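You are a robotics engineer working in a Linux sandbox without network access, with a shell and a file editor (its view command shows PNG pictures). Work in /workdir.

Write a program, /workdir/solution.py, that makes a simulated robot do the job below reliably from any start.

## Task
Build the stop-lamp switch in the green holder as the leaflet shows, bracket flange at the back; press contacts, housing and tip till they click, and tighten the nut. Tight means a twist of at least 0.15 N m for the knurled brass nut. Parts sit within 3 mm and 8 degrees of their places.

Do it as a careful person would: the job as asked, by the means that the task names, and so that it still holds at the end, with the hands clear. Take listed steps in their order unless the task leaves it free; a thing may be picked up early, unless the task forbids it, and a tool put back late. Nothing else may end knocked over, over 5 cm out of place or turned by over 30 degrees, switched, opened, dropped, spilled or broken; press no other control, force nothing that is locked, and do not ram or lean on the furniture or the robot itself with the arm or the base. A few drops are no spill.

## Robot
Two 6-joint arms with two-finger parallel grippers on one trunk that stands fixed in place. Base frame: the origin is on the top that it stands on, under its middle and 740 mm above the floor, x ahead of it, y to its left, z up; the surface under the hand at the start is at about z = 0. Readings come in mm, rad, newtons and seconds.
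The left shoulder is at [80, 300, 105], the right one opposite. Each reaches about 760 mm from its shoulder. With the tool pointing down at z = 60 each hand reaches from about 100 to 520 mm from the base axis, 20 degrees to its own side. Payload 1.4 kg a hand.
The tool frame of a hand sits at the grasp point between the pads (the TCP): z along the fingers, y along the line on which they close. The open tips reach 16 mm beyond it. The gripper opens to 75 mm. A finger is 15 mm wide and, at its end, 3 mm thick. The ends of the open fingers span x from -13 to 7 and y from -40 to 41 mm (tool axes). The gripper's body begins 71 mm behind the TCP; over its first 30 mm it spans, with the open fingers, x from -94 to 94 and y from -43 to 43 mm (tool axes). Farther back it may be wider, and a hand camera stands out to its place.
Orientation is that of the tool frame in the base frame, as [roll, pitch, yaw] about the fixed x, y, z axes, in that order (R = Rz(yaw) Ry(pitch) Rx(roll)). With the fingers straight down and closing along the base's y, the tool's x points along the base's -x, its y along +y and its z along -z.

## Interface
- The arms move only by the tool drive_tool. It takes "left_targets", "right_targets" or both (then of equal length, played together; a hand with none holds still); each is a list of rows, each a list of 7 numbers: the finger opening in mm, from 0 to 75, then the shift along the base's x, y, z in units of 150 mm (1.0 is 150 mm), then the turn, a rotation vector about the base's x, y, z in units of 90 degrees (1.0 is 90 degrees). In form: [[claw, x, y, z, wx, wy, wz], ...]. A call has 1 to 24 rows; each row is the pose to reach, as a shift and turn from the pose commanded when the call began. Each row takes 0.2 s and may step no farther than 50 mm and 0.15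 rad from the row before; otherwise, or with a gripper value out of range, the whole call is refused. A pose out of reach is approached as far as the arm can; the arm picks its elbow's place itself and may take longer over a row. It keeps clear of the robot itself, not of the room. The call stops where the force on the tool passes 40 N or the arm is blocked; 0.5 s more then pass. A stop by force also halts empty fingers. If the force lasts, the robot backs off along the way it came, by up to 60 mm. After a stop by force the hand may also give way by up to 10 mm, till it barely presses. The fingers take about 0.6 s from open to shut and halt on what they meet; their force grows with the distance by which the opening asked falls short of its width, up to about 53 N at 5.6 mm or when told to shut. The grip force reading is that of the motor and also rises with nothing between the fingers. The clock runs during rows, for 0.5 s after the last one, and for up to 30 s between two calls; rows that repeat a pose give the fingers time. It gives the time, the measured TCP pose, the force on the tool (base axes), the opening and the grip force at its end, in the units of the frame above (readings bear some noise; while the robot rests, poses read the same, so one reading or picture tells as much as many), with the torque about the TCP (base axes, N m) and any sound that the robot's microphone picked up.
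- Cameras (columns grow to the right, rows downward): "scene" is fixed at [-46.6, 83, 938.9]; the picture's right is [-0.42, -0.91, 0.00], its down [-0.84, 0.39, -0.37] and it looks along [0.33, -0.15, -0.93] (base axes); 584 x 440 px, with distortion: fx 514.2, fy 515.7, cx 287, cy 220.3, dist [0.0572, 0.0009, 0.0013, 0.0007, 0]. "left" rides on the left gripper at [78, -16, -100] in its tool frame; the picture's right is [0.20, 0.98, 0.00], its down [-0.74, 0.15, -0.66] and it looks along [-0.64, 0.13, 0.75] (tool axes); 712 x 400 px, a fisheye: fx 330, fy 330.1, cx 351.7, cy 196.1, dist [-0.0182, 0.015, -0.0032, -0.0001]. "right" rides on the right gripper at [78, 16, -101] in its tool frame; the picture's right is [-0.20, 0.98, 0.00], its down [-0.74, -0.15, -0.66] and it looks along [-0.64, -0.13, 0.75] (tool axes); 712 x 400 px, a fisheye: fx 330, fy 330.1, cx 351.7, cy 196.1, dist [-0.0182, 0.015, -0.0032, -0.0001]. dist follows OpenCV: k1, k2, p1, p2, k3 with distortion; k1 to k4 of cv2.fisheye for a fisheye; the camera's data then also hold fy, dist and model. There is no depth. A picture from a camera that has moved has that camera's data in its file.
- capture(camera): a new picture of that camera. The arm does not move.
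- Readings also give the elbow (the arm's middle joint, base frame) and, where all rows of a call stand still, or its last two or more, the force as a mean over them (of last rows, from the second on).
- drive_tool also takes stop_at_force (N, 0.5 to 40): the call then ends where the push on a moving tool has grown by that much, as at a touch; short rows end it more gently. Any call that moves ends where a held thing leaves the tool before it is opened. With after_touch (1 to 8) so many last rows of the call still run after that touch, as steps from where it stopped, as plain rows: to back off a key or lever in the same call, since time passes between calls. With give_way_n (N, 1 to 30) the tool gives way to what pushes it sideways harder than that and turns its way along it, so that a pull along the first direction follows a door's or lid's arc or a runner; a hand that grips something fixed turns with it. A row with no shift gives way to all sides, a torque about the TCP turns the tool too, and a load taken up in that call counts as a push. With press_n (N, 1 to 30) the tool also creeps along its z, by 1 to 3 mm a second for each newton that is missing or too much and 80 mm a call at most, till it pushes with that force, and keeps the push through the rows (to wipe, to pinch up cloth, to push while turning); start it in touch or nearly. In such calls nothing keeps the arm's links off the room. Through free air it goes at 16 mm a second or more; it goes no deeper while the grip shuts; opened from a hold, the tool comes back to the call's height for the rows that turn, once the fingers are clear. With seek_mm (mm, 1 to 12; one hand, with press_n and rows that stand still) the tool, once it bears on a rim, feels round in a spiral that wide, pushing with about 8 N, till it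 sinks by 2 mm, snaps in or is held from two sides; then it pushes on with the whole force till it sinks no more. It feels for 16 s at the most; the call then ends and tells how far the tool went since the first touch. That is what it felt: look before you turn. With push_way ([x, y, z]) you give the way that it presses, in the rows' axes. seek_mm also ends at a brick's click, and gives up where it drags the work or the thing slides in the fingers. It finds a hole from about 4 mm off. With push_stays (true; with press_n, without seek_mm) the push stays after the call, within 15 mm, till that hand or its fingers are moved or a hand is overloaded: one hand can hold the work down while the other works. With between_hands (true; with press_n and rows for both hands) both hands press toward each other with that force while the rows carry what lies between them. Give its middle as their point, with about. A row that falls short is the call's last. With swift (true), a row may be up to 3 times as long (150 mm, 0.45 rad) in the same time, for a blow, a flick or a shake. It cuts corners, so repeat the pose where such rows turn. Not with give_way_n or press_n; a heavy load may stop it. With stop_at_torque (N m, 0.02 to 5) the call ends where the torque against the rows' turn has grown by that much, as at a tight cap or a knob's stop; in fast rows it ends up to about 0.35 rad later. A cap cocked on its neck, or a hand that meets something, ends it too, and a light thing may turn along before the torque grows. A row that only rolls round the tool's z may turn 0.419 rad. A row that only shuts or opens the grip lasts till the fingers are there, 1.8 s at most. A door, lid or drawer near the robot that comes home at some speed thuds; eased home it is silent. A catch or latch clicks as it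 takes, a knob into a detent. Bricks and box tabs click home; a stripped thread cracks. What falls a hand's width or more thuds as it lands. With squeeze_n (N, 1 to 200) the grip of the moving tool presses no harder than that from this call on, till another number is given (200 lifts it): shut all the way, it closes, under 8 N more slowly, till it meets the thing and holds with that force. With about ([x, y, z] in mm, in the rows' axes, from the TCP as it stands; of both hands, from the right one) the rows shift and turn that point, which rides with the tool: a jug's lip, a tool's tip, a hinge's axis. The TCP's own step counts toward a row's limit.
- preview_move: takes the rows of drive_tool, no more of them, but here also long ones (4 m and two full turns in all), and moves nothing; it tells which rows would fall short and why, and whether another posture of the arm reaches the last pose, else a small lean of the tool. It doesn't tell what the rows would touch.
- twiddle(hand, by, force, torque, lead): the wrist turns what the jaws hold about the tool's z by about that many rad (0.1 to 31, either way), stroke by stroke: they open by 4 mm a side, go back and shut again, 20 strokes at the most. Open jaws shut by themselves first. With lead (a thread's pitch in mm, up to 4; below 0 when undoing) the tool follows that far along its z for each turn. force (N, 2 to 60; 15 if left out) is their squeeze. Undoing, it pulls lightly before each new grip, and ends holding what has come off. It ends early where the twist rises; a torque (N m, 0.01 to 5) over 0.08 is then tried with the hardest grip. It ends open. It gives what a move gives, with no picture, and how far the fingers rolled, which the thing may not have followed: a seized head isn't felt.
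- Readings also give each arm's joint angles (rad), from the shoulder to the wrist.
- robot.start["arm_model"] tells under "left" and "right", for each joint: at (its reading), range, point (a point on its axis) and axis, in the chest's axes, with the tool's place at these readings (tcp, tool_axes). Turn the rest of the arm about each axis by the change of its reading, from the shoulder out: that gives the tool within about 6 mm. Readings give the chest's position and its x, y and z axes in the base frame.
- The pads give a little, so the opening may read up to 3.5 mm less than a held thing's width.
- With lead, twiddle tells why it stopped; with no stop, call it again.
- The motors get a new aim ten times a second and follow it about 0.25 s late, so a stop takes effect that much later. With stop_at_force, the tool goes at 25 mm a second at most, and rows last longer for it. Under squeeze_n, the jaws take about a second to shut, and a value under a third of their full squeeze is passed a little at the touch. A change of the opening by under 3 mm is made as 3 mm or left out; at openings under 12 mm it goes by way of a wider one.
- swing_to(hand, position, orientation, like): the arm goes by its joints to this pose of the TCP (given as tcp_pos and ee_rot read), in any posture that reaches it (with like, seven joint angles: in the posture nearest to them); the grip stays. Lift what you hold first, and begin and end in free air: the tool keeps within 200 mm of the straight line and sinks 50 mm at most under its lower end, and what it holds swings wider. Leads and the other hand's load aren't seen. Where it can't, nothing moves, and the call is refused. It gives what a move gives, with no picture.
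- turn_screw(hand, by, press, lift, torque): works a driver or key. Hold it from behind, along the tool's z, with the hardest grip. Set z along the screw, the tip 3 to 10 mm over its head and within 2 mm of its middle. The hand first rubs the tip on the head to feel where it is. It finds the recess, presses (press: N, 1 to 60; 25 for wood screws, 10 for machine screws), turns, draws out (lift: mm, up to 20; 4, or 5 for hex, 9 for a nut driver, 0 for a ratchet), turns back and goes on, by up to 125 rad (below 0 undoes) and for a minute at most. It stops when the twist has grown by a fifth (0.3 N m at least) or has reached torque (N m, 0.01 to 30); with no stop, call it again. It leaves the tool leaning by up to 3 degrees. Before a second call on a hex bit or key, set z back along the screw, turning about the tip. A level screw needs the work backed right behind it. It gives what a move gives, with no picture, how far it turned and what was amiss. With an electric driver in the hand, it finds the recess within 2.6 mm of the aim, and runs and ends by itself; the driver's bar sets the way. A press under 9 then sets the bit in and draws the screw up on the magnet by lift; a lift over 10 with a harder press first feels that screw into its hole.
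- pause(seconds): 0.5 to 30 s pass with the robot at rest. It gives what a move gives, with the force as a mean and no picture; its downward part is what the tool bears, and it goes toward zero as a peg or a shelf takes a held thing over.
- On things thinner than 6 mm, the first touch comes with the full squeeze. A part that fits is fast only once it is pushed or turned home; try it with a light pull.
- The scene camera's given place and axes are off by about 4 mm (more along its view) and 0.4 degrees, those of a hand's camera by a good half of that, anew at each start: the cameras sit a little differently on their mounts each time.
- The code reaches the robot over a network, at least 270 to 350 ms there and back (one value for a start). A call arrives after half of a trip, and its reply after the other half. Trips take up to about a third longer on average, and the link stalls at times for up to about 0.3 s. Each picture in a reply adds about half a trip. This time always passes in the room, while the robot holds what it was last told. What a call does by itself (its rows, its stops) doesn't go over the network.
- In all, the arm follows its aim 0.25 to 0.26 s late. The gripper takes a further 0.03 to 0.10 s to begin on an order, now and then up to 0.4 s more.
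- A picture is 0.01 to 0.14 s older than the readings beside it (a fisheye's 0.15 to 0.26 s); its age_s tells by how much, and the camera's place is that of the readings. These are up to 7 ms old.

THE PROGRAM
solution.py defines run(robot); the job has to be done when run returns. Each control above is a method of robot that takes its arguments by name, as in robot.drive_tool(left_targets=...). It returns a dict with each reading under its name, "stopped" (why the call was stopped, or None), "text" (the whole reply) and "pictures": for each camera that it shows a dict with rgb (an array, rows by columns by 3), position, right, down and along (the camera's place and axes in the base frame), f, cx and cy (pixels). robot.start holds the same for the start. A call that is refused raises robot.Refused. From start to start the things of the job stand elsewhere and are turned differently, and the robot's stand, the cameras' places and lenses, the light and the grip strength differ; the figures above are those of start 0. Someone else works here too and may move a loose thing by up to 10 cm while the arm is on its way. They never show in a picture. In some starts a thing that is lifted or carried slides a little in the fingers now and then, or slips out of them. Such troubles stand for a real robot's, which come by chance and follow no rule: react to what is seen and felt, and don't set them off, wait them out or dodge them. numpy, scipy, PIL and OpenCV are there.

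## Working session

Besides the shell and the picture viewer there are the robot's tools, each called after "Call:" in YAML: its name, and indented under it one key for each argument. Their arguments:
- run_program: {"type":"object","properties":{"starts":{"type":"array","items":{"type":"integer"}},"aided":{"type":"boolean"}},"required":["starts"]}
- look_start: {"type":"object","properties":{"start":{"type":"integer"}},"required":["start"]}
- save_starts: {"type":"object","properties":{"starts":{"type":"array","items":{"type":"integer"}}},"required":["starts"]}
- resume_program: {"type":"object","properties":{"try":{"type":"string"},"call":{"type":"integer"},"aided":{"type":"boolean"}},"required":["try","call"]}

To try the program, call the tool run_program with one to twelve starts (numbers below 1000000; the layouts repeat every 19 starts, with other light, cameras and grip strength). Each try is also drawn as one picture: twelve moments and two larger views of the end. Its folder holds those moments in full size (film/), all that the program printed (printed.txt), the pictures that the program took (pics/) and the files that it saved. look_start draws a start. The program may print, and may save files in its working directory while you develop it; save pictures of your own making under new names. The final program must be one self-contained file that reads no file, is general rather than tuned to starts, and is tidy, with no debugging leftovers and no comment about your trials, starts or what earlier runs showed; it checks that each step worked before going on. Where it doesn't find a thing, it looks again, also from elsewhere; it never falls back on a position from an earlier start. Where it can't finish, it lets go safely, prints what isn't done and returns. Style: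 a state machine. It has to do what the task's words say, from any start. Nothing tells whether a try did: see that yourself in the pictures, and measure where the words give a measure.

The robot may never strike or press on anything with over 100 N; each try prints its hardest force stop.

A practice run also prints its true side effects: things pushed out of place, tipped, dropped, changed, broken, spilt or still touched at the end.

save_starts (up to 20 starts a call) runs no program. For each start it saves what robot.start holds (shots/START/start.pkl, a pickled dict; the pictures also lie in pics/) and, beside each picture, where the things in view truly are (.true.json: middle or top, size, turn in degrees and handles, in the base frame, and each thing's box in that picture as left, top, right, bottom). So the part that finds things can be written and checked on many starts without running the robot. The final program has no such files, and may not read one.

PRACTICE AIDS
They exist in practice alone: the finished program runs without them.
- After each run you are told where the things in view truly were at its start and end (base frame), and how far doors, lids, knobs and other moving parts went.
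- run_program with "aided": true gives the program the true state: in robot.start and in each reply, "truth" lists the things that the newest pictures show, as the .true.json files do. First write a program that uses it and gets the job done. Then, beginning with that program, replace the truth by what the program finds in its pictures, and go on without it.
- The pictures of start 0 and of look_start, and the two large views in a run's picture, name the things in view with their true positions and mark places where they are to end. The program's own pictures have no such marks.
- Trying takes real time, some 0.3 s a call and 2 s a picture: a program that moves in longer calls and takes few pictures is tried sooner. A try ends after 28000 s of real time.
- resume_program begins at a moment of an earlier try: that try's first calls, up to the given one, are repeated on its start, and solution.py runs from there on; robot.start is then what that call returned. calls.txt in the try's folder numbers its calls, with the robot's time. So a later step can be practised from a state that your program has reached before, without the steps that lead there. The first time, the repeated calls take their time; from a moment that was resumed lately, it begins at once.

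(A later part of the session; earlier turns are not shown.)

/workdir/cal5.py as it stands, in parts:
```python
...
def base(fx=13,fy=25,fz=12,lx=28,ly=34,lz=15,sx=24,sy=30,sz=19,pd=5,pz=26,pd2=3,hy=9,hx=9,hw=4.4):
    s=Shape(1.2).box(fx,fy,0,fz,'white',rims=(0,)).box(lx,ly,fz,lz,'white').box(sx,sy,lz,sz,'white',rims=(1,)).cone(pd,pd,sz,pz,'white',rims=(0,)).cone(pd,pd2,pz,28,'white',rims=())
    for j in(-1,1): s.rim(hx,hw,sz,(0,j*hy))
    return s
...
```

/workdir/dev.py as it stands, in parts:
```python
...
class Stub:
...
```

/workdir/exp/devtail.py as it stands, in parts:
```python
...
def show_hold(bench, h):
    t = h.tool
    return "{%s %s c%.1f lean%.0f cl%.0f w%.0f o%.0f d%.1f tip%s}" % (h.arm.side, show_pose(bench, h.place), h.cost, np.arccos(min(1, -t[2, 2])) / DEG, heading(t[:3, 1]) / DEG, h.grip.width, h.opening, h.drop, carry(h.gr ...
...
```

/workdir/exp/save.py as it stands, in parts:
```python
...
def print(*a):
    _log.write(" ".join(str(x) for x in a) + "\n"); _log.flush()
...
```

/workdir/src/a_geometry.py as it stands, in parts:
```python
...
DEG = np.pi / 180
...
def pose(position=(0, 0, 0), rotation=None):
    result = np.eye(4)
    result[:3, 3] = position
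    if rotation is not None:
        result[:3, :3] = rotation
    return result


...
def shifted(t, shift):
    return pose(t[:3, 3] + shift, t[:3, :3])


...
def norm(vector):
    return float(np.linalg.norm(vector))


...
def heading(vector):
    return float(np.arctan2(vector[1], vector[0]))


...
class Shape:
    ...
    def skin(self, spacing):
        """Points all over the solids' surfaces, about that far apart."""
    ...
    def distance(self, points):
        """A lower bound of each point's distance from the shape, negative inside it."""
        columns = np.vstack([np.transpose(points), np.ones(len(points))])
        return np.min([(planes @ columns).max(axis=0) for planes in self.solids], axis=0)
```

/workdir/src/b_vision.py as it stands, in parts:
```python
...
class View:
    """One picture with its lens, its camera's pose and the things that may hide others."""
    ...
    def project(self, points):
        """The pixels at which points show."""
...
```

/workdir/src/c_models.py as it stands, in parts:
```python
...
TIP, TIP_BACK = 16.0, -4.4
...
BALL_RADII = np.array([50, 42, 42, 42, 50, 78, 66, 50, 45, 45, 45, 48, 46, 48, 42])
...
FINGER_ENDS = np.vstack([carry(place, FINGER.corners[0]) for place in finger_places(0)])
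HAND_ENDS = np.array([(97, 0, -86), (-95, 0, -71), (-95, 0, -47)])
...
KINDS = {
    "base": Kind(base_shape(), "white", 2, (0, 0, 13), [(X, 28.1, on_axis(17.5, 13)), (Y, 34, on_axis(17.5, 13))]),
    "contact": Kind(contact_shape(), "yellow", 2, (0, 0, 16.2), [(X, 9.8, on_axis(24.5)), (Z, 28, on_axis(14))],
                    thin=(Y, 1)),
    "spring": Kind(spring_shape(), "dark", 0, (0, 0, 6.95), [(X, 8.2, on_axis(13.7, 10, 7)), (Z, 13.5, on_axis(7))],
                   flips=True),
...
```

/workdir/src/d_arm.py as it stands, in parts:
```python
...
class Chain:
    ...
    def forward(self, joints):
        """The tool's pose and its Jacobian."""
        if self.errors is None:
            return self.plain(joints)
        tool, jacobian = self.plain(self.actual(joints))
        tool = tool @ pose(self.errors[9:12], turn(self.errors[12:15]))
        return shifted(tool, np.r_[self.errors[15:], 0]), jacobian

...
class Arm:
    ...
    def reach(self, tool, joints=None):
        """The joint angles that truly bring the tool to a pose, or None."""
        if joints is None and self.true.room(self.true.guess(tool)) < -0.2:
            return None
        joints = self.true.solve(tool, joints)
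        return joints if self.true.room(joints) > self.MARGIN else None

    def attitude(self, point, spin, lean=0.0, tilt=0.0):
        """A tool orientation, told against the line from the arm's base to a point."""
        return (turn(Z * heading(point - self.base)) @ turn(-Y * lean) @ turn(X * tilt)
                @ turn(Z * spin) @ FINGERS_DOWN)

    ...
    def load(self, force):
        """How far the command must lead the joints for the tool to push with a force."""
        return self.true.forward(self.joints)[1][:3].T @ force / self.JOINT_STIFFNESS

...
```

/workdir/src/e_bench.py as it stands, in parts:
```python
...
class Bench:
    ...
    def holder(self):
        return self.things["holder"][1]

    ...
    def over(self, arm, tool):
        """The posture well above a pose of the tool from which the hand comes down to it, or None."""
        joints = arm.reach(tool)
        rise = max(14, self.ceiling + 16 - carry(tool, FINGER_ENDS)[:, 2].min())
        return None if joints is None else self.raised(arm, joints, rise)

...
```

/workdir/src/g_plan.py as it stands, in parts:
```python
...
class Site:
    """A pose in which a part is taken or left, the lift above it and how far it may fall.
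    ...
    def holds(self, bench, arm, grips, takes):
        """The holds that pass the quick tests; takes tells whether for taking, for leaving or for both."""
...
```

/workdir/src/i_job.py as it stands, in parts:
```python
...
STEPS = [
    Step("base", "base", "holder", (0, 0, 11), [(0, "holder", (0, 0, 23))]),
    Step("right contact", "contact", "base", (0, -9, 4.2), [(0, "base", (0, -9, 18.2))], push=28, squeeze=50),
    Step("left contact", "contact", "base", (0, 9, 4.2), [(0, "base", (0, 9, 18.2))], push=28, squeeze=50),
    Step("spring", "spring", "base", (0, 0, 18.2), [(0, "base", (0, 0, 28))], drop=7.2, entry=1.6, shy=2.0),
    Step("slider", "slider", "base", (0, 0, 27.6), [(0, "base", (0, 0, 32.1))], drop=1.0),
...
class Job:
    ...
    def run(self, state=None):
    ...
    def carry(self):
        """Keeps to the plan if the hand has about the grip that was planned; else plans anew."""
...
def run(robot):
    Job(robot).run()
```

```bash
cd /workdir && cat > t3.py <<'EOF'
from dev import *
d=load('runs/042_start95/ck/0554_nut_plan.pkl',Stub()); job=d['job']; bench=job.bench
step=job.step; place=bench.things['nut'][1]
src=Site(step.name,step.kind,place,26)
H=src.holds(bench,bench.right,step.kind.grips,[True])
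def parts(arm,j):
    if j is None: return None
    tool=arm.true.forward(j)[0]
    palm,balls=carry(tool,arm.palm.skin(18)),arm.balls(j)
    own=cdist(palm,balls[:5])-BALL_RADII[:5]-np.where(arm.palm.skin(18)[:,:1]>30,-3,10)
    return np.array([palm[:,2].min(),bench.distance(palm,('nut',)),bench.floor.distance(palm).min(),(bench.floor.distance(balls[3:])-BALL_RADII[3:]).min(),own.min()])
R=[]
for h in H:
    a=h.arm; P=[parts(a,a.reach(shifted(h.tool,s*26*Z))) for s in (0,.5,1)]+[parts(a,bench.over(a,shifted(h.tool,26*Z)))]
    if any(p is None for p in P): continue
    R.append((np.min(P),h,np.array(P)))
R.sort(key=lambda r:-r[0])
for m,h,P in R[:12]: print(round(m,1),show_hold(bench,h),P.min(0).round(),P.argmin(0))
EOF
python3 t3.py; sed -n '/^class Kind/,/^KINDS/p' src/c_models.py; grep -n -A12 "^KINDS" src/c_models.py | cut -c1-200
```

```text
-2.5 {right <-159.4 -227.9 -0.0 t0 y60> c2.3 lean22 cl60 w24 o32 d0.0 tip[ 0.  -0.4  4.9]} [27. 22. 22.  2. -3.] [0 0 0 0 1]
-2.6 {right <-159.4 -227.9 -0.0 t0 y60> c2.7 lean22 cl60 w24 o32 d0.0 tip[ 0.  -0.4  3.3]} [25. 20. 22.  2. -3.] [0 0 0 0 2]
-2.6 {right <-159.4 -227.9 8.8 t180 y60> c2.7 lean22 cl60 w24 o32 d0.0 tip[0.  0.4 5.5]} [25. 20. 22.  2. -3.] [0 0 0 0 2]
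-2.8 {right <-159.4 -227.9 -0.0 t0 y60> c1.2 lean22 cl60 w24 o32 d0.0 tip[0.  0.2 3.4]} [25. 20. 22.  6. -3.] [0 0 0 0 2]
-2.8 {right <-159.4 -227.9 8.8 t180 y60> c2.3 lean22 cl60 w24 o32 d0.0 tip[0.  0.4 7.1]} [24. 19. 22.  2. -3.] [0 0 0 0 2]
-3.0 {right <-159.4 -227.9 -0.0 t0 y60> c1.6 lean22 cl60 w24 o32 d0.0 tip[0.  0.2 1.8]} [24. 19. 22.  6. -3.] [0 0 0 0 2]
-3.0 {right <-159.4 -227.9 8.8 t180 y60> c1.6 lean22 cl60 w24 o32 d0.0 tip[ 0.  -0.2  7. ]} [24. 19. 22.  6. -3.] [0 0 0 0 2]
-3.3 {right <-159.4 -227.9 -0.0 t0 y60> c0.8 lean22 cl60 w24 o32 d0.0 tip[0.  1.  1.5]} [23. 19. 22.  6. -3.] [0 0 0 0 2]
-6.0 {right <-159.4 -227.9 -0.0 t0 y60> c1.8 lean30 cl60 w24 o32 d0.0 tip[0.  0.6 3.4]} [10. 30. 18. -6.  1.] [0 0 0 0 1]
-6.0 {right <-159.4 -227.9 -0.0 t0 y60> c2.9 lean30 cl60 w24 o32 d0.0 tip[ 0.  -0.2  4.8]} [12. 32. 18. -6.  1.] [0 0 0 0 1]
-6.0 {right <-159.4 -227.9 -0.0 t0 y60> c3.3 lean30 cl60 w24 o32 d0.0 tip[ 0.  -0.2  3.2]} [10. 30. 18. -6.  1.] [0 0 0 0 1]
-6.0 {right <-159.4 -227.9 8.8 t180 y60> c3.3 lean30 cl60 w24 o32 d0.0 tip[0.  0.2 5.6]} [10. 30. 18. -6.  1.] [0 0 0 0 1]
class Kind:
    """A kind of thing: its shape, colour and symmetry, how it can lie and how it can be held.

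    A pinch is a closing axis, the width along it and the points, best first, to close on.
    A thin thing has a direction and its thickness in that direction.
    Doubles are the turns that only small marks on the thing give away.
    """

    def __init__(self, shape, tint, fold, centre, pinches=(), flips=False, thin=None, doubles=()):
        self.shape, self.tint, self.fold, self.flips = shape, tint, fold, flips
        self.centre = np.array(centre, float)
        self.corners = np.vstack(shape.corners)
        self.size = 2 * np.linalg.norm(self.corners - self.centre, axis=1).max()
        rests = [rest for rest in self.find_rests() if self.steadiness(rest) > 0.09]
        self.upright, self.rests = rests[0], sorted(rests, key=lambda rest: self.steadiness(rest) < 0.12)
        self.doubles = [pose(self.centre) @ spun(axis, angle * DEG) @ pose(-self.centre) for axis, angle in doubles]
        pitches = np.arange(-24, 24) * 7.5 * DEG
        self.grips = [Grip(pinch(axis, point, pitch, depth), width, 0.4 * rank + cost + 2 * (axis is Z))
                      for axis, width, points in pinches for rank, point in enumerate(points)
                      for depth, cost in ((4.5, 0), (2.5, 0.4), (0.9, 1.5)) for pitch in pitches]
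        if thin is None:
            self.grips = [grip for grip in self.grips if self.between(grip.pose, shape.skin(1.5)).max(initial=0) > 3.3]
            for grip in self.grips if fold == 0 else ():
                bite = 0.5 * len(self.between(grip.pose, np.arange(0.25, shape.high[2], 0.5)[:, None] * Z))
                grip.cost += 1.8 * max(0, abs(grip.pose[2, 0]) - 0.5) * max(0, 8 - bite)
        else:
            across, thickness = thin
            self.grips += [Grip(skim(axis, point, pitch, up, thickness), width, 1.4 + 0.4 * rank)
                           for axis, width, points in pinches for rank, point in enumerate(points)
                           for up in (across, -across) for pitch in pitches
                           if pinch(axis, point, pitch, 0)[:3, 2] @ up < (-0.85 if thickness < 3 else -0.6)]

    @staticmethod
    def between(tool, points):
        """For those of some points that lie between the fingers, how far they are from the tips."""
        x, _, z = carry(inverse(tool), points).T
        return TIP - z[(z < TIP) & (x < 6) & (x > TIP_BACK + z - TIP)]

    def variants(self, place):
        """The poses that are the same as this one to the eye."""
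        if self.fold == 0 and abs(place[2, 2]) < 0.9:
            level = place[:3, :3].T @ np.cross(Z, place[:3, 2])
            return [place @ spun(Z, heading(level)) @ twin for twin in self.twins(2)]
        return [place @ twin for twin in self.twins(24)]

    def twins(self, steps=1):
        """The turns that leave the thing looking the same; a round one has as many as asked."""
        count = self.fold or steps
        turns = [spun(Z, 2 * np.pi * index / count) for index in range(count)]
        over = pose(self.centre) @ spun(X, np.pi) @ pose(-self.centre)
        return turns + [over @ t for t in turns] * self.flips

    def find_rests(self):
        """Poses on the plane z = 0 that the thing keeps, the most upright first."""
        hull = ConvexHull(self.corners).equations
        depths = -(hull[:, :3] @ self.centre + hull[:, 3])
        downs = []
        for plane, depth in sorted(zip(hull, depths), key=lambda pair: pair[0][2]):
            foot = self.centre + depth * plane[:3]
            stable = (hull[:, :3] @ foot + hull[:, 3]).max() < 0.01
            alike = [twin[:3, :3] @ plane[:3] for twin in self.twins(64)]
            if stable and all(angle_between(a, b) > 9 * DEG for a in alike for b, _ in downs):
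                downs.append((plane[:3], depth))
        rests = []
        for down, depth in downs:
            rotation = turn_onto(down, -Z) if down[2] < 0.999 else turn(X * np.pi)
            rests.append(pose(depth * Z - rotation @ self.centre, rotation))
        return rests

    def steadiness(self, rest):
        """The tilt that a resting thing takes without falling over; a round one may roll."""
        corners = carry(rest, self.corners)
        feet = corners[corners[:, 2] < 0.25][:, :2]
        if self.fold == 0 and abs(rest[2, 2]) < 0.5:
            return np.ptp(feet, axis=0).max() / self.size
        margin = cv2.pointPolygonTest(cv2.convexHull(np.float32(feet)), (0.0, 0.0), True)
        return margin / carry(rest, self.centre)[2]

    def tilts(self, rest):
        """Poses, standing on an edge, from which the thing falls back into a rest."""
        corners, height = carry(rest, self.corners), carry(rest, self.centre)[2]
        feet, across = corners[corners[:, 2] < 0.25], heading(rest[:3, np.abs(rest[2, :3]).argmin()])
        poses = []
        for way in (turn(Z * (across + quarter * np.pi / 2)) @ X for quarter in range(4)):
            most = min(50 * DEG, np.arctan2((feet @ way).max(), height) - 13 * DEG)
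            for angle in [16 * DEG] * int(most > 25 * DEG) + [most] * int(most > 8 * DEG):
                tilted = spun(np.cross(Z, way), angle) @ rest
                poses.append(shifted(tilted, -carry(tilted, self.corners)[:, 2].min() * Z))
        return poses

    def play(self, place, tilt):
        """How far a resting thing may be tilted and turned from a pose; a sheet stands only in a slot."""
        if self.shape.sheets and place[2, 2] > 0.9:
            return [min(tilt, 0.01)] * 2 + [0.01]
        return [tilt, tilt, 0.15 if self.fold else 0.002 + 0.13 * norm(place[:2, 2])]

    def yaws(self, rest):
        """The turns about the vertical that make a rest look different."""
        period = 2 * np.pi
        if abs(rest[2, 2]) > 0.99:
            period = period / self.fold if self.fold else 0.1
        elif self.flips:
            period = np.pi
        return np.arange(0, period - 0.01, 10 * DEG)


def on_axis(*heights):
    return [height * Z for height in heights]


BRACKET_POINTS = [(20.7, 0, 0), (21.3, 0, -2), (17, 0, -2), (19, 0, 1), (15, 0, 1), (9, 0, 1), (17, 0, -12)]
KINDS = {
277:KINDS = {
278-    "base": Kind(base_shape(), "white", 2, (0, 0, 13), [(X, 28.1, on_axis(17.5, 13)), (Y, 34, on_axis(17.5, 13))]),
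279-    "contact": Kind(contact_shape(), "yellow", 2, (0, 0, 16.2), [(X, 9.8, on_axis(24.5)), (Z, 28, on_axis(14))],
280-                    thin=(Y, 1)),
281-    "spring": Kind(spring_shape(), "dark", 0, (0, 0, 6.95), [(X, 8.2, on_axis(13.7, 10, 7)), (Z, 13.5, on_axis(7))],
282-                   flips=True),
283-    "slider": Kind(slider_shape(), "yellow", 4, (0, 0, 8), [(X, 15, on_axis(11, 8)), (Z, 15.9, on_axis(8))],
284-                   doubles=[(X, 180), (X, 90), (X, -90), (Y, 90), (Y, -90)]),
285-    "plunger": Kind(plunger_shape(), "dark", 0, (0, 0, 20), [(X, 5.5, on_axis(31, 25, 17))], thin=(Y, 5.5)),
286-    "housing": Kind(housing_shape(), "blue", 2, (0, 0, 22), [(X, 28.2, on_axis(25)), (Y, 34.1, on_axis(25))]),
287-    "bracket": Kind(bracket_shape(), "yellow", 1, (8.3, 0, -3.4),
288-                    [(Y, 26, BRACKET_POINTS), (-Y, 26, BRACKET_POINTS), (X, 32, [(2, 8, 1), (2, -8, 1)])]),
289-    "washer": Kind(washer_shape(), "grey", 0, (0, 0, 1), [(X, 23.8, on_axis(1))], flips=True, thin=(Z, 2)),
--
299:KINDS["housing"].grips += [Grip(pinch(turn(Z * yaw) @ X, 45 * Z, pitch, 4.5), 11.6, FERRY_COST)
300-                           for yaw in np.arange(0, 180, 15) * DEG for pitch in np.arange(-6, 7) * 7.5 * DEG]
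```

```bash
cd /workdir && nproc && sed -n 200,385p src/d_arm.py && grep -n -E "BALL_RADII =|FOOT =|def palm_shape" -A6 src/c_models.py | head -50
```

```text
2
                    world, offsets, weights, slopes, clear = edge_terms(view, at, *edges, reach)
                    terms.append((world, offsets, weights, -slopes, clear))
            return terms

        ray = unit(TIP * Z - self.mount[:3, 3])
        starts = [shifted(self.mount, depth * ray + [0, y, z])
                  for depth in (-7, 0, 7) for y in (-3, 0, 3) for z in (-4, 0, 4)]
        fit = max((solve_pose(start, self.mount, stiffness(5, 0.003), gather, WIDE) for start in starts),
                  key=lambda fit: fit.agreement)
        self.mount = fit.pose

    def calibrate(self):
        """Fits the chain's errors to all sightings of the fixtures."""
        for robust in (np.inf, 60, 25, 25):
            normal = np.diag(1 / Chain.SPREAD ** 2)
            pull = -normal @ self.true.errors
            for joints, camera, information in self.sightings:
                tool, jacobian = self.true.forward(joints)
                lever = np.eye(6)
                lever[:3, 3:] = np.cross(np.eye(3), camera[:3, 3] - tool[:3, 3]).T
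                slopes = lever @ np.c_[jacobian, jacobian[:, 1:4] * jacobian[2, 1:4] / 300,
                                       np.kron(np.eye(2), tool[:3, :3]), np.eye(6)[:, :2]]
                play = slopes[:, :6] * self.READ_NOISE
                weight = np.linalg.inv(np.linalg.inv(information + stiffness(50, 1)) + play @ play.T
                                       + np.linalg.inv(stiffness(0.15, 0.0005)))
                miss = gap(camera, tool @ self.mount)
                weight = weight / (1 + miss @ weight @ miss / robust)
                normal, pull = normal + slopes.T @ weight @ slopes, pull + slopes.T @ weight @ miss
            self.true.errors = self.true.errors + np.linalg.solve(normal, pull)
        self.bias = np.zeros(6)

    def learn(self, view, information):
        """Takes the hand's pose from a view whose camera was fitted to the fixtures."""
        if all(np.abs(view.joints - sighting[0]).max() > 0.1 for sighting in self.sightings):
            self.sightings.append((view.joints, view.pose, information))
            self.calibrate()
        joints = self.true.solve(view.pose @ inverse(self.mount), self.joints)
        if joints is not None and np.array_equal(view.joints, self.read):
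            self.bias = joints - self.read

    def correct(self, shift):
        """Takes note that the hand is somewhat off the place where it was thought to be."""
        self.bias = self.bias + np.linalg.lstsq(self.true.forward(self.joints)[1], np.r_[shift, 0, 0, 0], rcond=1e-5)[0]

    # ------------------------------------------------------------------------ moving

    def rows(self, commands):
        origin = self.told.plain(self.command)[0]
        steps = [gap(self.told.plain(command)[0], origin) for command in commands]
        return [[float(v) for v in (self.grip, *step[:3] / 150, *step[3:] / (np.pi / 2))] for step in steps]

    def send(self, commands, **options):
        """Plays joint commands as rows; raises Stopped if the robot ends the move early."""
        low, high = self.told.limits[:, 0] + 0.004, self.told.limits[:, 1] - 0.004
        commands = [np.clip(command, low, high) for command in commands]
        for first in range(0, len(commands), 22):
            batch = commands[first:first + 22]
            reply = self.take(self.robot.drive_tool(**{self.side + "_targets": self.rows(batch)}, **options))
            trace(self, batch)  # dev
            moves, self.command = np.abs(batch[-1] - self.command).max() > 0.01, batch[-1]
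            notices = (key for key in reply if "out of reach" in key or ("leant" in key and moves))
            amiss = reply["stopped"] or next(notices, None)
            if amiss:
                self.forget_command()
                raise Stopped(amiss)

    def forget_command(self):
        self.command, self.way, self.jitter = self.read.copy(), np.zeros(6), np.zeros(6)

    def spread(self, commands, pace):
        """Fills in rows between the commands, so that no row is longer than pace."""
        rows, last = [], self.command
        for command in commands:
            moves = np.array([self.told.plain(last + share * (command - last))[1] @ (command - last)
                              for share in (0, 0.5, 1)])
            count = int(np.ceil(max(np.linalg.norm(moves[:, :3], axis=1).max() / pace,
                                    np.linalg.norm(moves[:, 3:], axis=1).max() / 0.13,
                                    np.abs(command - last)[:3].max() / 0.1, 1e-3)))
            rows += [last + (command - last) * (i + 1) / count for i in range(count)]
            last = command
        return rows

    def travel(self, waypoints, pace=36):
        """Goes through joint waypoints in free air."""
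        self.bias, self.jitter = np.zeros((2, 6))
        for a, b in zip([self.command] + waypoints, waypoints):
            self.way = np.where(np.abs(b - a) > 2 * self.FRICTION, np.sign(b - a), self.way)
        rows = self.spread(waypoints, pace)
        self.send(rows + [rows[-1]])
        if (np.abs(self.command - self.read) > self.MOST_LAG).any():
            note("anchor", self.side, ((self.command - self.read) * 1e3).round(1), self.reply["text"][-300:])  # dev
            self.forget_command()

    def line(self, tool, stride):
        """Joint waypoints along the straight line to a pose, as far as it is within reach."""
        waypoints = [self.joints - self.jitter]
        origin = self.true.forward(waypoints[0])[0]
        step = gap(tool, origin)
        count = int(np.ceil(max(norm(step[:3]) / stride, norm(step[3:]) / 0.1, 1e-3)))
        for index in range(count):
            joints = self.true.solve(nudged(origin, step * (index + 1) / count), waypoints[-1])
            if self.true.room(joints) < 0:
                break
            waypoints.append(joints)
        return waypoints

    def glide(self, tool, trust=0.6, stride=4):
        """Goes straight to a pose near by, leading each joint across its friction where it turns.

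        The arm jitters round its aim, so the next move makes up for only a share of the miss.
        """
        waypoints = self.line(tool, stride)
        rows, lead, mark = [], self.command - waypoints[0], waypoints[0]
        for joints in waypoints[1:]:
            moved = ((joints - mark) * self.way > 0) | (np.abs(joints - mark) > 0.2 * self.FRICTION)
            way = np.where(moved, np.sign(joints - mark), self.way)
            lead = lead + (way - self.way) * self.FRICTION
            self.way, mark = way, np.where(moved, joints, mark)
            rows.append(mark + lead)
        if rows:
            rows = self.spread(rows, 45)
            self.send(rows + [rows[-1]])
            self.jitter = (1 - trust) * (self.joints - mark)

    def miss(self, tool, point):
        """How far a point that rides with the tool is from where a tool pose would put it."""
        return carry(tool, point) - carry(self.tool, point)

    def settle(self, tool, tolerance=0.7):
        """Goes to a pose again and again till the fingertips rest close to it; gives their miss."""
        held_up = 0
        for trust in (0.7, 0.5, 0.5, 0.4, 0.4, 0.4):
            miss = self.miss(tool, TIP * Z)
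            held_up = held_up + 1 if miss[2] < -1.6 else 0
            if held_up > 2 or (norm(miss) < tolerance and norm(gap(tool, self.tool)[3:]) < 0.025):
                break
            self.glide(tool, trust)
            tolerance += 0.04
        return self.miss(tool, TIP * Z)

    def lower(self, tool, point, first, last, stride, trust=0.0, slack=2.15):
        """Sinks from one height above a pose to another; False where a point of the tool is held up.

        Misses are made up for only while the tool is still above the pose.
        """
        count, lag = int(np.ceil(max(0, first - last) / stride)), 0.0
        for height in np.linspace(last, first, count + 1)[::-1]:
            aim = shifted(tool, height * Z)
            self.glide(nudged(aim, self.yielding(min(0, 0.8 - lag))), trust * (height > 0.5))
            moved(pose(carry(aim, point)), pose(carry(self.tool, point)), self.force)  # dev
            lag = -self.miss(aim, point)[2]
            if lag + 0.25 * np.clip(self.force[2], 0, 6) > slack:
                return False
        return True

    def draw(self, rise):
        """Pulls the tool straight up in short steps, for a thing in a slot; False if that holds it back.

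        A thing that sticks is eased and pulled again for as long as it comes.
        """
        start, height, eased = self.tool, 0.0, -9.0
        while height > eased + 0.7:
            eased, lag = height, 0.0
            for _ in range(5):
                aim = shifted(start, (height + min(13, 6 + 0.7 * lag)) * Z)
                self.glide(nudged(aim, self.yielding(lag + 1.5)), 0.0)
                moved(aim, self.tool, self.force)  # dev
                height, lag = self.tool[2, 3] - start[2, 3], max(0, aim[2, 3] - self.tool[2, 3])
                if height > rise and lag < 7:
                    return True
            self.glide(shifted(start, (height - 2) * Z), 0.0)
            height = self.tool[2, 3] - start[2, 3]
        return False

    def load(self, force):
        """How far the command must lead the joints for the tool to push with a force."""
        return self.true.forward(self.joints)[1][:3].T @ force / self.JOINT_STIFFNESS

    def yielding(self, lag):
        """How far aside the aim has to lie for a tool that lags below it to pull straight up."""
        give = self.true.forward(self.joints)[1] @ self.load(Z)
        return give * [1, 1, 0, 1, 1, 1] * lag / give[2]

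    def set_grip(self, opening, **options):
        self.grip = float(np.clip(opening, 0, 75))
        self.send([self.command] * 3, **options)
24:def palm_shape(side):
25-    """The gripper's body with the fingers' heels and the wrist, and the camera on its arm."""
26-    y = 16 * side
27-    shape = Shape(12).box(96, 108, -71, -56, at=(-32, 0)).box(110, 100, -101, -71, at=(-39, 0))
28-    shape.box(28, 90, -71, -47, at=(-81, 0))
29-    shape.cone(76, 76, -150, -101, at=(-44, 0)).box(34, 36, -122, -86, at=(80, y))
30-    return shape.solid([(x, y + dy, z + dz) for x, z in ((-10, -135), (70, -122))
--
38:BALL_RADII = np.array([50, 42, 42, 42, 50, 78, 66, 50, 45, 45, 45, 48, 46, 48, 42])
39-
40-
41-def finger_places(opening):
42-    return [pose(Y * opening / 2), MIRROR @ pose(Y * opening / 2)]
43-
44-
--
71:FOOT = Shape(10).box(76, 204, 0, 12).cone(100, 100, 12, 110)
72-
73-
74-# ---------------------------------------------------------------------------- parts
75-
76-def base_shape():
77-    shape = Shape(1.2).box(14, 25.9, 0, 12, "white", rims=(0,)).box(28.1, 34, 12, 14, "white")
```

```bash
cd /workdir && cat > t4.py <<'EOF'
from dev import *
from multiprocessing import Pool
def parts(bench,arm,j):
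    if j is None: return None
    tool=arm.true.forward(j)[0]
    skin=arm.palm.skin(18)
    palm,balls=carry(tool,skin),arm.balls(j)
    own=(cdist(palm,balls[:5])-BALL_RADII[:5]).min(1); cam=skin[:,0]>30
    return np.array([palm[:,2].min(),bench.distance(palm,('nut',)),bench.floor.distance(palm).min(),(bench.floor.distance(balls[3:])-BALL_RADII[3:]).min(),own[cam].min()+3,own[~cam].min()-10])
def one(run):
    f=sorted(glob.glob(run+'/ck/*_base_find.pkl'))[0]
    job=load(f,Stub())['job']; bench=job.bench
    if abs(bench.holder[0,3]-318)>25 or abs(bench.holder[1,3]+80)>30: return None
    for s in STEPS: bench.things.pop(s.name,None)
    place=pose(carry(bench.holder,[-160.5,-227.3,0])); kind=KINDS['nut']
    grips=[g for g in kind.grips if g.cost<0.01]
    H=Site('nut',kind,place,26).holds(bench,bench.right,grips,[True]); R=[]
    for h in H:
        if h.place[2,2]<0: continue
        a=h.arm; p=parts(bench,a,a.reach(h.tool))
        if p is None or p.min()<-14: continue
        P=[p]+[parts(bench,a,a.reach(shifted(h.tool,s*26*Z))) for s in (.5,1)]+[parts(bench,a,bench.over(a,shifted(h.tool,26*Z)))]
        if any(p is None for p in P): continue
        R.append((np.min(P),h,np.array(P)))
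    R.sort(key=lambda r:-r[0])
    return run[5:]+' r=%.0f '%norm(place[:2,3]-bench.right.base[:2]-bench.right.true.errors[15:])+' | '.join('%.1f %s %s'%(m,show_hold(bench,h).split('> ')[1][:20],P.min(0).round()) for m,h,P in R[:2])
if __name__=='__main__':
    with Pool(4) as p:
        for r in p.imap(one,sorted(glob.glob('runs/04[12]_*'))):
            if r: print(r)
EOF
timeout 550 python3 t4.py
```

```text
041_start83 r=106 7.6 c0.8 lean23 cl60 w24 [23. 19. 26. 10.  8. 29.] | 0.4 c0.8 lean23 cl135 w2 [23.  6. 94. 74.  0.  6.]
041_start84 r=105 5.8 c0.8 lean23 cl60 w24 [23. 19. 26. 10.  6. 29.] | -0.2 c0.8 lean23 cl135 w2 [23.  6. 98. 77. -0.  4.]
041_start86 r=98 1.4 c0.8 lean23 cl60 w24 [23. 19. 26. 10.  1. 24.] | -5.7 c0.8 lean23 cl135 w2 [23.  6. 98. 77. -6. -2.]
041_start87 r=82 -9.8 c0.8 lean23 cl60 w24 [ 23.  19.  26.  10. -10.  12.] | -11.3 c0.4 lean15 cl45 w24 [ 38.  15.  14. -10.  -2. -11.]
041_start90 r=84 -7.1 c0.8 lean23 cl60 w24 [23. 19. 26.  6. -7. 12.] | -11.1 c0.4 lean15 cl45 w24 [ 38.  15.  14. -10.   1. -11.]
041_start91 r=80 -9.1 c0.8 lean23 cl60 w24 [23. 19. 26. 10. -9. 10.] | -13.4 c0.4 lean15 cl45 w24 [ 38.  15.  14.  -6.  -2. -13.]
041_start92 r=108 8.3 c0.8 lean23 cl60 w24 [23. 19. 26. 10.  8. 30.] | 1.3 c0.8 lean23 cl135 w2 [23.  6. 98. 78.  1.  7.]
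042_start100 r=85 -5.1 c0.8 lean23 cl60 w24 [23. 19. 26. 10. -5. 11.] | -11.3 c0.4 lean15 cl60 w24 [ 38.  12.  30.  22. -11.   3.]
042_start102 r=106 7.4 c0.8 lean23 cl60 w24 [23. 19. 26. 10.  7. 29.] | 0.5 c0.8 lean23 cl135 w2 [23.  6. 94. 78.  0.  6.]
042_start103 r=106 7.3 c0.8 lean23 cl60 w24 [23. 23. 26. 10.  7. 29.] | 0.5 c0.8 lean23 cl135 w2 [23.  6. 98. 78.  0.  5.]
042_start104 r=86 -6.2 c0.8 lean23 cl60 w24 [23. 19. 26.  6. -6. 14.] | -10.0 c0.4 lean15 cl45 w24 [ 38.  15.  14. -10.   2.  -9.]
042_start105 r=98 1.1 c0.8 lean23 cl60 w24 [23. 19. 26. 10.  1. 23.] | -5.9 c0.8 lean23 cl135 w2 [23.  6. 98. 77. -6. -2.]
042_start118 r=75 -13.7 c0.4 lean15 cl45 w24 [ 38.  15.  14. -10.  -8. -14.] | -15.0 c0.8 lean23 cl60 w24 [ 23.  19.  26.  10. -15.   8.]
042_start94 r=115 14.0 c0.8 lean23 cl60 w24 [23. 19. 26. 14. 14. 36.] | 5.5 c0.8 lean23 cl135 w2 [23.  6. 98. 82.  5. 13.]
042_start95 r=91 -3.8 c0.8 lean23 cl60 w24 [23. 19. 22.  6. -4. 18.] | -10.0 c0.4 lean15 cl45 w24 [ 38.  22.  10. -10.   5.  -5.]
042_start96 r=112 10.0 c0.8 lean23 cl60 w24 [23. 19. 22. 10. 12. 33.] | 3.3 c0.8 lean23 cl135 w2 [23.  6. 94. 74.  3. 11.]
042_start97 r=84 -9.6 c0.8 lean23 cl60 w24 [ 23.  19.  26.   6. -10.  14.] | -10.0 c0.4 lean15 cl45 w24 [ 38.  15.  14. -10.  -1.  -9.]
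042_start98 r=96 -1.7 c0.8 lean23 cl60 w24 [23. 19. 26. 10. -2. 23.] | -6.0 c0.4 lean15 cl45 w24 [38. 14. 14. -6.  6. -0.]
```

```bash
cd /workdir && cat > t5.py <<'EOF'
from t4 import *
run=sys.argv[1]
job=load(sorted(glob.glob(run+'/ck/*_base_find.pkl'))[0],Stub())['job']; bench=job.bench
for s in STEPS: bench.things.pop(s.name,None)
p=carry(bench.holder,[-160.5,-227.3,2])
print(bench.right.true.limits.round(2).tolist())
for a in (bench.right,bench.left):
    R=[]
    for spin,lean,tilt in itertools.product(range(-180,180,15),range(-45,76,10),range(-60,61,10)):
        tool=pose(rotation=a.attitude(p,spin*DEG,lean*DEG,tilt*DEG)); tool=shifted(tool,p-carry(tool,TIP*Z)); tool=shifted(tool,(1.5-carry(tool,FINGER_ENDS)[:,2].min())*Z)
        if carry(tool,HAND_ENDS)[:,2].min()<5: continue
        P=parts(bench,a,a.reach(tool))
        if P is not None: R.append((P.min(),spin,lean,tilt,np.degrees(np.arcsin(tool[2,1])),np.degrees(np.arccos(-tool[2,2])),P,a.reach(tool)))
    R.sort(key=lambda r:-r[0]); print(a.side,len(R))
    for r in R[:14]: print('%.1f spin %d lean %d tilt %d closing tilt %.0f total %.0f'%r[:6],r[6].round(),r[7].round(2))
EOF
python3 t5.py runs/042_start118; grep -n "HAND_ENDS =\|FINGER_ENDS =" -A2 src/c_models.py
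```

```text
[[-2.58, 3.02], [-1.54, 2.06], [0.7, 3.05], [-1.54, 1.54], [0.03, 3.11], [-2.06, 2.06]]
right 1693
14.5 spin 105 lean -45 tilt -10 closing tilt 46 total 46 [15. 16. 46. 63. 92. 15.] [ 0.26  0.21  2.38  1.26  1.46 -1.58]
14.0 spin -105 lean -45 tilt 0 closing tilt -43 total 45 [ 16.  15.  22.  14. 109.  18.] [-0.34  0.18  2.37  1.28  1.7   1.66]
13.8 spin 105 lean -45 tilt 0 closing tilt 43 total 45 [16. 21. 26. 65. 93. 14.] [ 0.11  0.17  2.37  1.28  1.4  -1.69]
11.4 spin -90 lean -45 tilt -10 closing tilt -45 total 46 [14. 11. 46. 54. 98. 11.] [-0.18  0.22  2.34  1.26  1.76  1.51]
11.3 spin -90 lean -45 tilt 0 closing tilt -45 total 45 [16. 25. 30. 14. 97. 11.] [-0.34  0.23  2.34  1.24  1.7   1.4 ]
9.9 spin -105 lean -45 tilt -10 closing tilt -41 total 46 [ 15.  10.  38.  54. 109.  16.] [-0.18  0.16  2.37  1.3   1.76  1.77]
7.2 spin 105 lean -45 tilt -20 closing tilt 48 total 48 [ 7. 10. 66. 65. 91. 16.] [ 0.42  0.27  2.38  1.25  1.52 -1.48]
7.1 spin -75 lean -45 tilt -10 closing tilt -46 total 46 [ 9. 11. 42. 43. 85.  7.] [-0.17  0.27  2.32  1.23  1.75  1.25]
7.0 spin -105 lean -35 tilt 0 closing tilt -34 total 35 [31. 33. 26. 14. 96.  7.] [-0.38 -0.02  2.45  1.21  1.68  1.6 ]
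6.0 spin 105 lean -45 tilt 10 closing tilt 41 total 46 [15. 23.  6. 67. 95. 13.] [-0.06  0.16  2.37  1.3   1.34 -1.8 ]
6.0 spin -90 lean -45 tilt -20 closing tilt -45 total 48 [11.  6. 62. 54. 99. 12.] [-0.03  0.22  2.34  1.29  1.82  1.62]
5.9 spin -75 lean -45 tilt -20 closing tilt -48 total 48 [11.  6. 58. 42. 86.  7.] [-0.02  0.28  2.32  1.26  1.82  1.36]
5.7 spin 90 lean -45 tilt 0 closing tilt 45 total 45 [16.  6. 30. 53. 78. 13.] [ 0.1   0.23  2.35  1.24  1.4  -1.43]
5.4 spin -30 lean -25 tilt 0 closing tilt -12 total 25 [17. 31. 38. 38.  8.  5.] [-0.24 -0.    2.44  1.05  1.59  0.39]
left 348
15.7 spin 30 lean 45 tilt -20 closing tilt -34 total 48 [ 16.  23. 106. 134. 258. 259.] [1.22 0.96 1.05 0.45 1.04 0.38]
14.8 spin 60 lean 45 tilt -10 closing tilt -42 total 46 [ 15.  17. 122. 150. 285. 275.] [1.24 0.87 1.26 0.31 1.22 0.93]
13.2 spin 15 lean 45 tilt -20 closing tilt -25 total 48 [ 13.  23. 110. 130. 259. 261.] [1.24 0.95 1.05 0.46 1.05 0.13]
13.2 spin 15 lean 45 tilt -10 closing tilt -18 total 46 [ 14.  13. 110. 134. 273. 268.] [1.3  0.88 1.16 0.39 1.26 0.18]
11.8 spin 45 lean 45 tilt -20 closing tilt -42 total 48 [ 12.  19. 110. 138. 260. 259.] [1.21 0.96 1.08 0.43 1.03 0.63]
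11.5 spin 45 lean 45 tilt -10 closing tilt -36 total 46 [ 18.  11. 114. 142. 278. 271.] [1.26 0.88 1.21 0.35 1.24 0.68]
11.0 spin 45 lean 35 tilt -10 closing tilt -30 total 36 [ 31.  11.  94. 110. 251. 252.] [1.26 1.06 0.78 0.77 1.26 0.67]
10.6 spin 15 lean 45 tilt -30 closing tilt -32 total 52 [ 11.  15. 110. 122. 243. 252.] [1.2  1.06 0.87 0.58 0.85 0.07]
10.2 spin 30 lean 45 tilt -10 closing tilt -27 total 46 [ 23.  10. 110. 138. 274. 268.] [1.27 0.88 1.17 0.37 1.25 0.43]
10.1 spin 120 lean 25 tilt -10 closing tilt -17 total 27 [ 14.  10. 106. 126. 328. 251.] [1.25 1.01 0.91 0.86 1.27 1.95]
8.6 spin 60 lean 35 tilt -10 closing tilt -35 total 36 [ 29.   9. 106. 118. 267. 262.] [1.25 1.02 0.88 0.71 1.25 0.92]
8.3 spin 0 lean 45 tilt -10 closing tilt -7 total 46 [  8.  12. 114. 134. 274. 269.] [ 1.32  0.87  1.17  0.39  1.28 -0.06]
7.6 spin 30 lean 45 tilt -30 closing tilt -41 total 52 [  8.  16. 106. 126. 236. 249.] [1.18 1.08 0.85 0.59 0.84 0.32]
7.4 spin 60 lean 45 tilt -20 closing tilt -47 total 48 [ 10.   7. 114. 142. 264. 262.] [1.19 0.96 1.12 0.39 1.02 0.88]
45:FINGER_ENDS = np.vstack([carry(place, FINGER.corners[0]) for place in finger_places(0)])
46:HAND_ENDS = np.array([(97, 0, -86), (-95, 0, -71), (-95, 0, -47)])
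47-
48-
```

```bash
cd /workdir && cat > t6.py <<'EOF'
from dev import *
for run in sorted(glob.glob('runs/04[12]_*')):
    job=load(sorted(glob.glob(run+'/ck/*_park.pkl'))[0],Stub())['job']; b=job.bench
    h=b.holder[:2,3]; nom=np.array([268 if h[0]<290 else 318,-180 if h[1]<-130 else -80])
    print(run[5:],'frame',(h-nom).round(),'yaw %.1f'%np.degrees(heading(b.holder[:3,0])),'right',(b.right.true.errors[15:]-(h-nom)).round(),'left',(b.left.true.errors[15:]-(h-nom)).round(),len(b.right.sightings),b.right.base.round(),b.left.base.round())
EOF
python3 t6.py; python3 - <<'EOF'
import pickle,glob,numpy as np
for f in sorted(glob.glob('/workdir/shots/*/start.pkl'))[:8]:
    s=pickle.load(open(f,'rb')); print(f[15:19],np.round(s['chest position'],1),np.round(s['pictures']['scene']['position'],1),np.round(s['right_tcp_pos'],0),np.round(s['right_elbow']))
EOF
```

```text
041_start83 frame [ 1. -1.] yaw 0.3 right [-8. -1.] left [-19.  -1.] 54 [  60. -300.   64.] [ 60. 300.  64.]
041_start84 frame [ 4. -5.] yaw -0.4 right [-9.  4.] left [-9. -4.] 53 [  60. -300.   64.] [ 60. 300.  64.]
041_start86 frame [3. 5.] yaw 0.3 right [1. 1.] left [-17.  -4.] 51 [  60. -300.   64.] [ 60. 300.  64.]
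041_start87 frame [ 7. -4.] yaw -0.5 right [14.  3.] left [18. -1.] 53 [  60. -300.   64.] [ 60. 300.  64.]
041_start88 frame [5. 7.] yaw 0.0 right [0. 1.] left [-2. -0.] 53 [  60. -300.   64.] [ 60. 300.  64.]
041_start90 frame [2. 2.] yaw -0.3 right [13.  1.] left [1. 1.] 50 [  60. -300.   64.] [ 60. 300.  64.]
041_start91 frame [-0.  5.] yaw -0.1 right [17.  0.] left [14.  2.] 59 [  60. -300.   64.] [ 60. 300.  64.]
041_start92 frame [0. 5.] yaw 0.1 right [-10.   1.] left [-6.  0.] 47 [  60. -300.   64.] [ 60. 300.  64.]
041_start93 frame [-8. 11.] yaw 0.1 right [-3. -3.] left [-3. -1.] 52 [  60. -300.   64.] [ 60. 300.  64.]
042_start100 frame [-1.  0.] yaw 0.1 right [14. -3.] left [ 7. -1.] 48 [  60. -300.   64.] [ 60. 300.  64.]
042_start101 frame [ 3. 13.] yaw -0.1 right [-3.  3.] left [-1.  3.] 46 [  60. -300.   64.] [ 60. 300.  64.]
042_start102 frame [ 2. -5.] yaw 0.1 right [-9.  0.] left [-19.   1.] 54 [  60. -300.   64.] [ 60. 300.  64.]
042_start103 frame [10.  2.] yaw 0.1 right [-7.  1.] left [-13.  -6.] 59 [  60. -300.   64.] [ 60. 300.  64.]
042_start104 frame [-2.  7.] yaw -0.1 right [12.  0.] left [3. 2.] 55 [  60. -300.   64.] [ 60. 300.  64.]
042_start105 frame [-4.  1.] yaw 0.1 right [-0.  2.] left [-16.  -3.] 50 [  60. -300.   64.] [ 60. 300.  64.]
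042_start118 frame [ 2. -3.] yaw -0.2 right [22.  4.] left [-14.  -5.] 49 [  60. -300.   64.] [ 60. 300.  64.]
042_start94 frame [6. 1.] yaw -0.2 right [-18.   1.] left [9. 1.] 49 [  60. -300.   64.] [ 60. 300.  64.]
042_start95 frame [ 1. 13.] yaw -0.0 right [7. 2.] left [-6. -2.] 59 [  60. -300.   64.] [ 60. 300.  64.]
042_start96 frame [-7.  1.] yaw 0.0 right [-14.  -1.] left [ 8. -5.] 44 [  60. -300.   64.] [ 60. 300.  64.]
042_start97 frame [-2.  4.] yaw -0.3 right [13.  4.] left [-2.  2.] 52 [  60. -300.   64.] [ 60. 300.  64.]
042_start98 frame [ 0. -3.] yaw 0.1 right [3. 3.] left [ 4. -7.] 52 [  60. -300.   64.] [ 60. 300.  64.]
0/st [-1.000e-01 -1.000e-01  1.049e+02] [-46.6  83.  938.9] [ 400. -297.  131.] [ 191. -300.  345.]
1/st [-1.00e-01 -2.00e-01  1.05e+02] [-57.5 428.8 788.4] [ 399. -296.  132.] [ 190. -299.  345.]
10/s [-1.000e-01 -2.000e-01  1.049e+02] [ -94.7  -18.3 1352.8] [ 399. -297.  131.] [ 191. -299.  345.]
11/s [ -0.    0.3 105.1] [-31.6 170.2 957.4] [ 400. -296.  131.] [ 190. -299.  345.]
12/s [-1.000e-01  0.000e+00  1.051e+02] [-207.   439.1  768.4] [ 400. -297.  130.] [ 191. -299.  345.]
13/s [1.00e-01 0.00e+00 1.05e+02] [-65.2 538.9 691.6] [ 400. -297.  130.] [ 191. -299.  345.]
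14/s [  0.    0.2 104.9] [-15.7 212.9 959. ] [ 400. -297.  131.] [ 191. -299.  345.]
15/s [  0.   0. 105.] [-109.6   46.5  962.8] [ 400. -297.  130.] [ 191. -299.  345.]
```

```bash
cd /workdir && cat > t7.py <<'EOF'
from t4 import *
import copy
def own(arm,j,errors):
    a=copy.copy(arm); a.true=copy.copy(arm.true); a.true.errors=errors
    skin=arm.palm.skin(18); palm=carry(a.true.forward(j)[0],skin)
    o=(cdist(palm,a.balls(j)[:5])-BALL_RADII[:5]).min(1); cam=skin[:,0]>30
    return np.array([o[cam].min(),o[~cam].min()]).round()
for run in sorted(glob.glob('runs/04[12]_*')):
    job=load(sorted(glob.glob(run+'/ck/*_park.pkl'))[0],Stub())['job']; bench=job.bench; a=bench.right
    if abs(bench.holder[0,3]-318)>25 or abs(bench.holder[1,3]+80)>30: continue
    place=pose(carry(bench.holder,[-160.5,-227.3,0])); kind=KINDS['nut']
    H=Site('nut',kind,place,26).holds(bench,a,[g for g in kind.grips if g.cost<0.01],[True])
    h=[h for h in H if h.place[2,2]>0 and 'lean23 cl60' in show_hold(bench,h).replace('lean22','lean23')]
    js=[(a.reach(shifted(x.tool,13*Z)),x) for x in h]; js=[(j,x) for j,x in js if j is not None]
    j,x=max(js,key=lambda p:own(a,p[0],a.true.errors)[0])
    print(run[5:],'shift %.0f'%(a.true.errors[15]-bench.holder[0,3]+318),'true',own(a,j,a.true.errors),'told',own(a,j,a.true.errors*0),'off',np.degrees(a.true.errors[:6]).round(1),'sag',(a.true.errors[6:9]*1e3).round(),'seat',a.true.errors[9:12].round(1))
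EOF
python3 t7.py
```

```text
041_start83 shift -8 true [ 6. 41.] told [ 4. 34.] off [ 0.4 -1.   0.3 -2.5  0.5 -0.4] sag [-10.  -4.  -8.] seat [ 0.3  0.3 -2.1]
041_start84 shift -9 true [ 3. 40.] told [ 2. 36.] off [ 0.  -1.3  0.6 -2.4  1.6  0.3] sag [-13.  -3.   0.] seat [ 0.2  0.1 -1.9]
041_start86 shift 1 true [-1. 35.] told [ 5. 34.] off [ 0.5 -1.7  1.  -0.9  0.9 -1.9] sag [-20.  -4.  -1.] seat [ 0.   0.2 -1.6]
041_start87 shift 14 true [ -6. -38.] told [ -8. -30.] off [-0.5 -0.5  0.8  3.1 -0.1 -0.8] sag [-9. -4. -6.] seat [ 0.1  0.2 -1.3]
041_start90 shift 13 true [ -6. -37.] told [ -9. -31.] off [-0.4 -0.6  0.4  2.7 -0.1  0.9] sag [-11.  -8.  -1.] seat [-0.1  0.2 -1.6]
041_start91 shift 17 true [ -5. -39.] told [ -6. -31.] off [ 0.5 -0.7  0.8  3.6  1.2 -0.3] sag [-5. -0. -9.] seat [-0.   0.6 -0.8]
041_start92 shift -10 true [ 6. 42.] told [ 8. 33.] off [ 0.5 -1.1  0.4 -2.8  1.4 -1.6] sag [-12.  -2.  -2.] seat [ 0.2  0.1 -3. ]
042_start100 shift 14 true [ -5. -36.] told [-10. -30.] off [ 0.2 -0.8  0.7  2.2 -0.4  2.1] sag [-10.  -4.  -2.] seat [ 0.   0.2 -1.1]
042_start102 shift -9 true [ 6. 41.] told [ 4. 34.] off [ 0.2 -0.9  0.1 -2.4  0.6 -0.3] sag [-10.  -4.  -6.] seat [ 0.2  0.2 -1.6]
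042_start103 shift -7 true [ 4. 40.] told [ 3. 35.] off [ 0.6 -1.   0.5 -2.3  1.5  0.3] sag [-9. -1. -4.] seat [ 0.  -0.  -1.7]
042_start104 shift 12 true [ -6. -37.] told [-10. -30.] off [ 0.  -0.6  0.7  2.1  0.7  2.2] sag [ -8.  -7. -15.] seat [-0.2  0.3 -1.6]
042_start105 shift -0 true [-1. 35.] told [ 5. 34.] off [ 0.3 -1.2  0.7 -0.8  1.  -1.9] sag [-16.  -5.  -2.] seat [ 0.4  0.1 -1.5]
042_start118 shift 22 true [ -5. -43.] told [ -8. -32.] off [0.  0.1 0.4 4.7 1.9 0. ] sag [-6. -9. -2.] seat [ 0.1  0.8 -1.2]
042_start94 shift -18 true [12. 48.] told [ 7. 36.] off [-0.1 -1.1  0.2 -4.2  0.5 -0.1] sag [-11.   1. -12.] seat [-0.   0.2 -1.3]
042_start95 shift 7 true [-6. 30.] told [ 1. 33.] off [ 0.2 -0.5  0.3  1.3  0.6 -1.9] sag [-8. -4. -6.] seat [ 0.2  0.2 -0.6]
042_start96 shift -14 true [10. 44.] told [ 3. 36.] off [ 0.  -0.5 -0.1 -3.4  0.2  1.2] sag [-7. -1. -3.] seat [ 0.2  0.3 -1.8]
042_start97 shift 13 true [ -8. -37.] told [ -5. -30.] off [ 0.1 -0.2  0.4  2.9  1.5 -2.7] sag [ -5.  -3. -12.] seat [-0.   0.2 -1.3]
042_start98 shift 3 true [-3. 34.] told [ 3. 31.] off [ 0.8 -0.8  0.4  0.2  2.7 -1.5] sag [-11.  -1. -18.] seat [ 0.1  0.3 -1.5]
```

```bash
cd /workdir && cat > t8.py <<'EOF'
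from dev import *
ims=[]
for run in ('042_start118','042_start94','041_start91','042_start96'):
    job=load(sorted(glob.glob('runs/'+run+'/ck/*_park.pkl'))[0],Stub())['job']; bench=job.bench; a=bench.right
    fs=sorted(glob.glob('runs/'+run+'/pics/*scene.png')); f=fs[min(1,len(fs)-1)]
    d=json.load(open(f[:-3]+'json')); d['rgb']=cv2.imread(f)[...,::-1]
    v=View(d); im=cv2.resize(cv2.imread(f),None,fx=4,fy=4,interpolation=cv2.INTER_CUBIC)
    for sh,c in ((np.zeros(2),(0,0,255)),(a.true.errors[15:],(0,255,0))):
        P=np.array([(x+60+sh[0],y-300+sh[1],10) for x,y in ((-38,-102),(38,-102),(38,102),(-38,102))])
        cv2.polylines(im,[np.int32((v.project(P)+.5)*4)],True,c,1,cv2.LINE_AA)
    c=np.int32(v.project(np.array([[60,-300,10.]]))[0]*4); im=cv2.copyMakeBorder(im,300,300,300,300,0)
    ims.append(im[c[1]+50:c[1]+550,c[0]:c[0]+600])
cv2.imwrite('v/a.png',np.vstack([np.hstack(ims[:2]),np.hstack(ims[2:])]))
EOF
python3 t8.py
```

```text
(no output)
```

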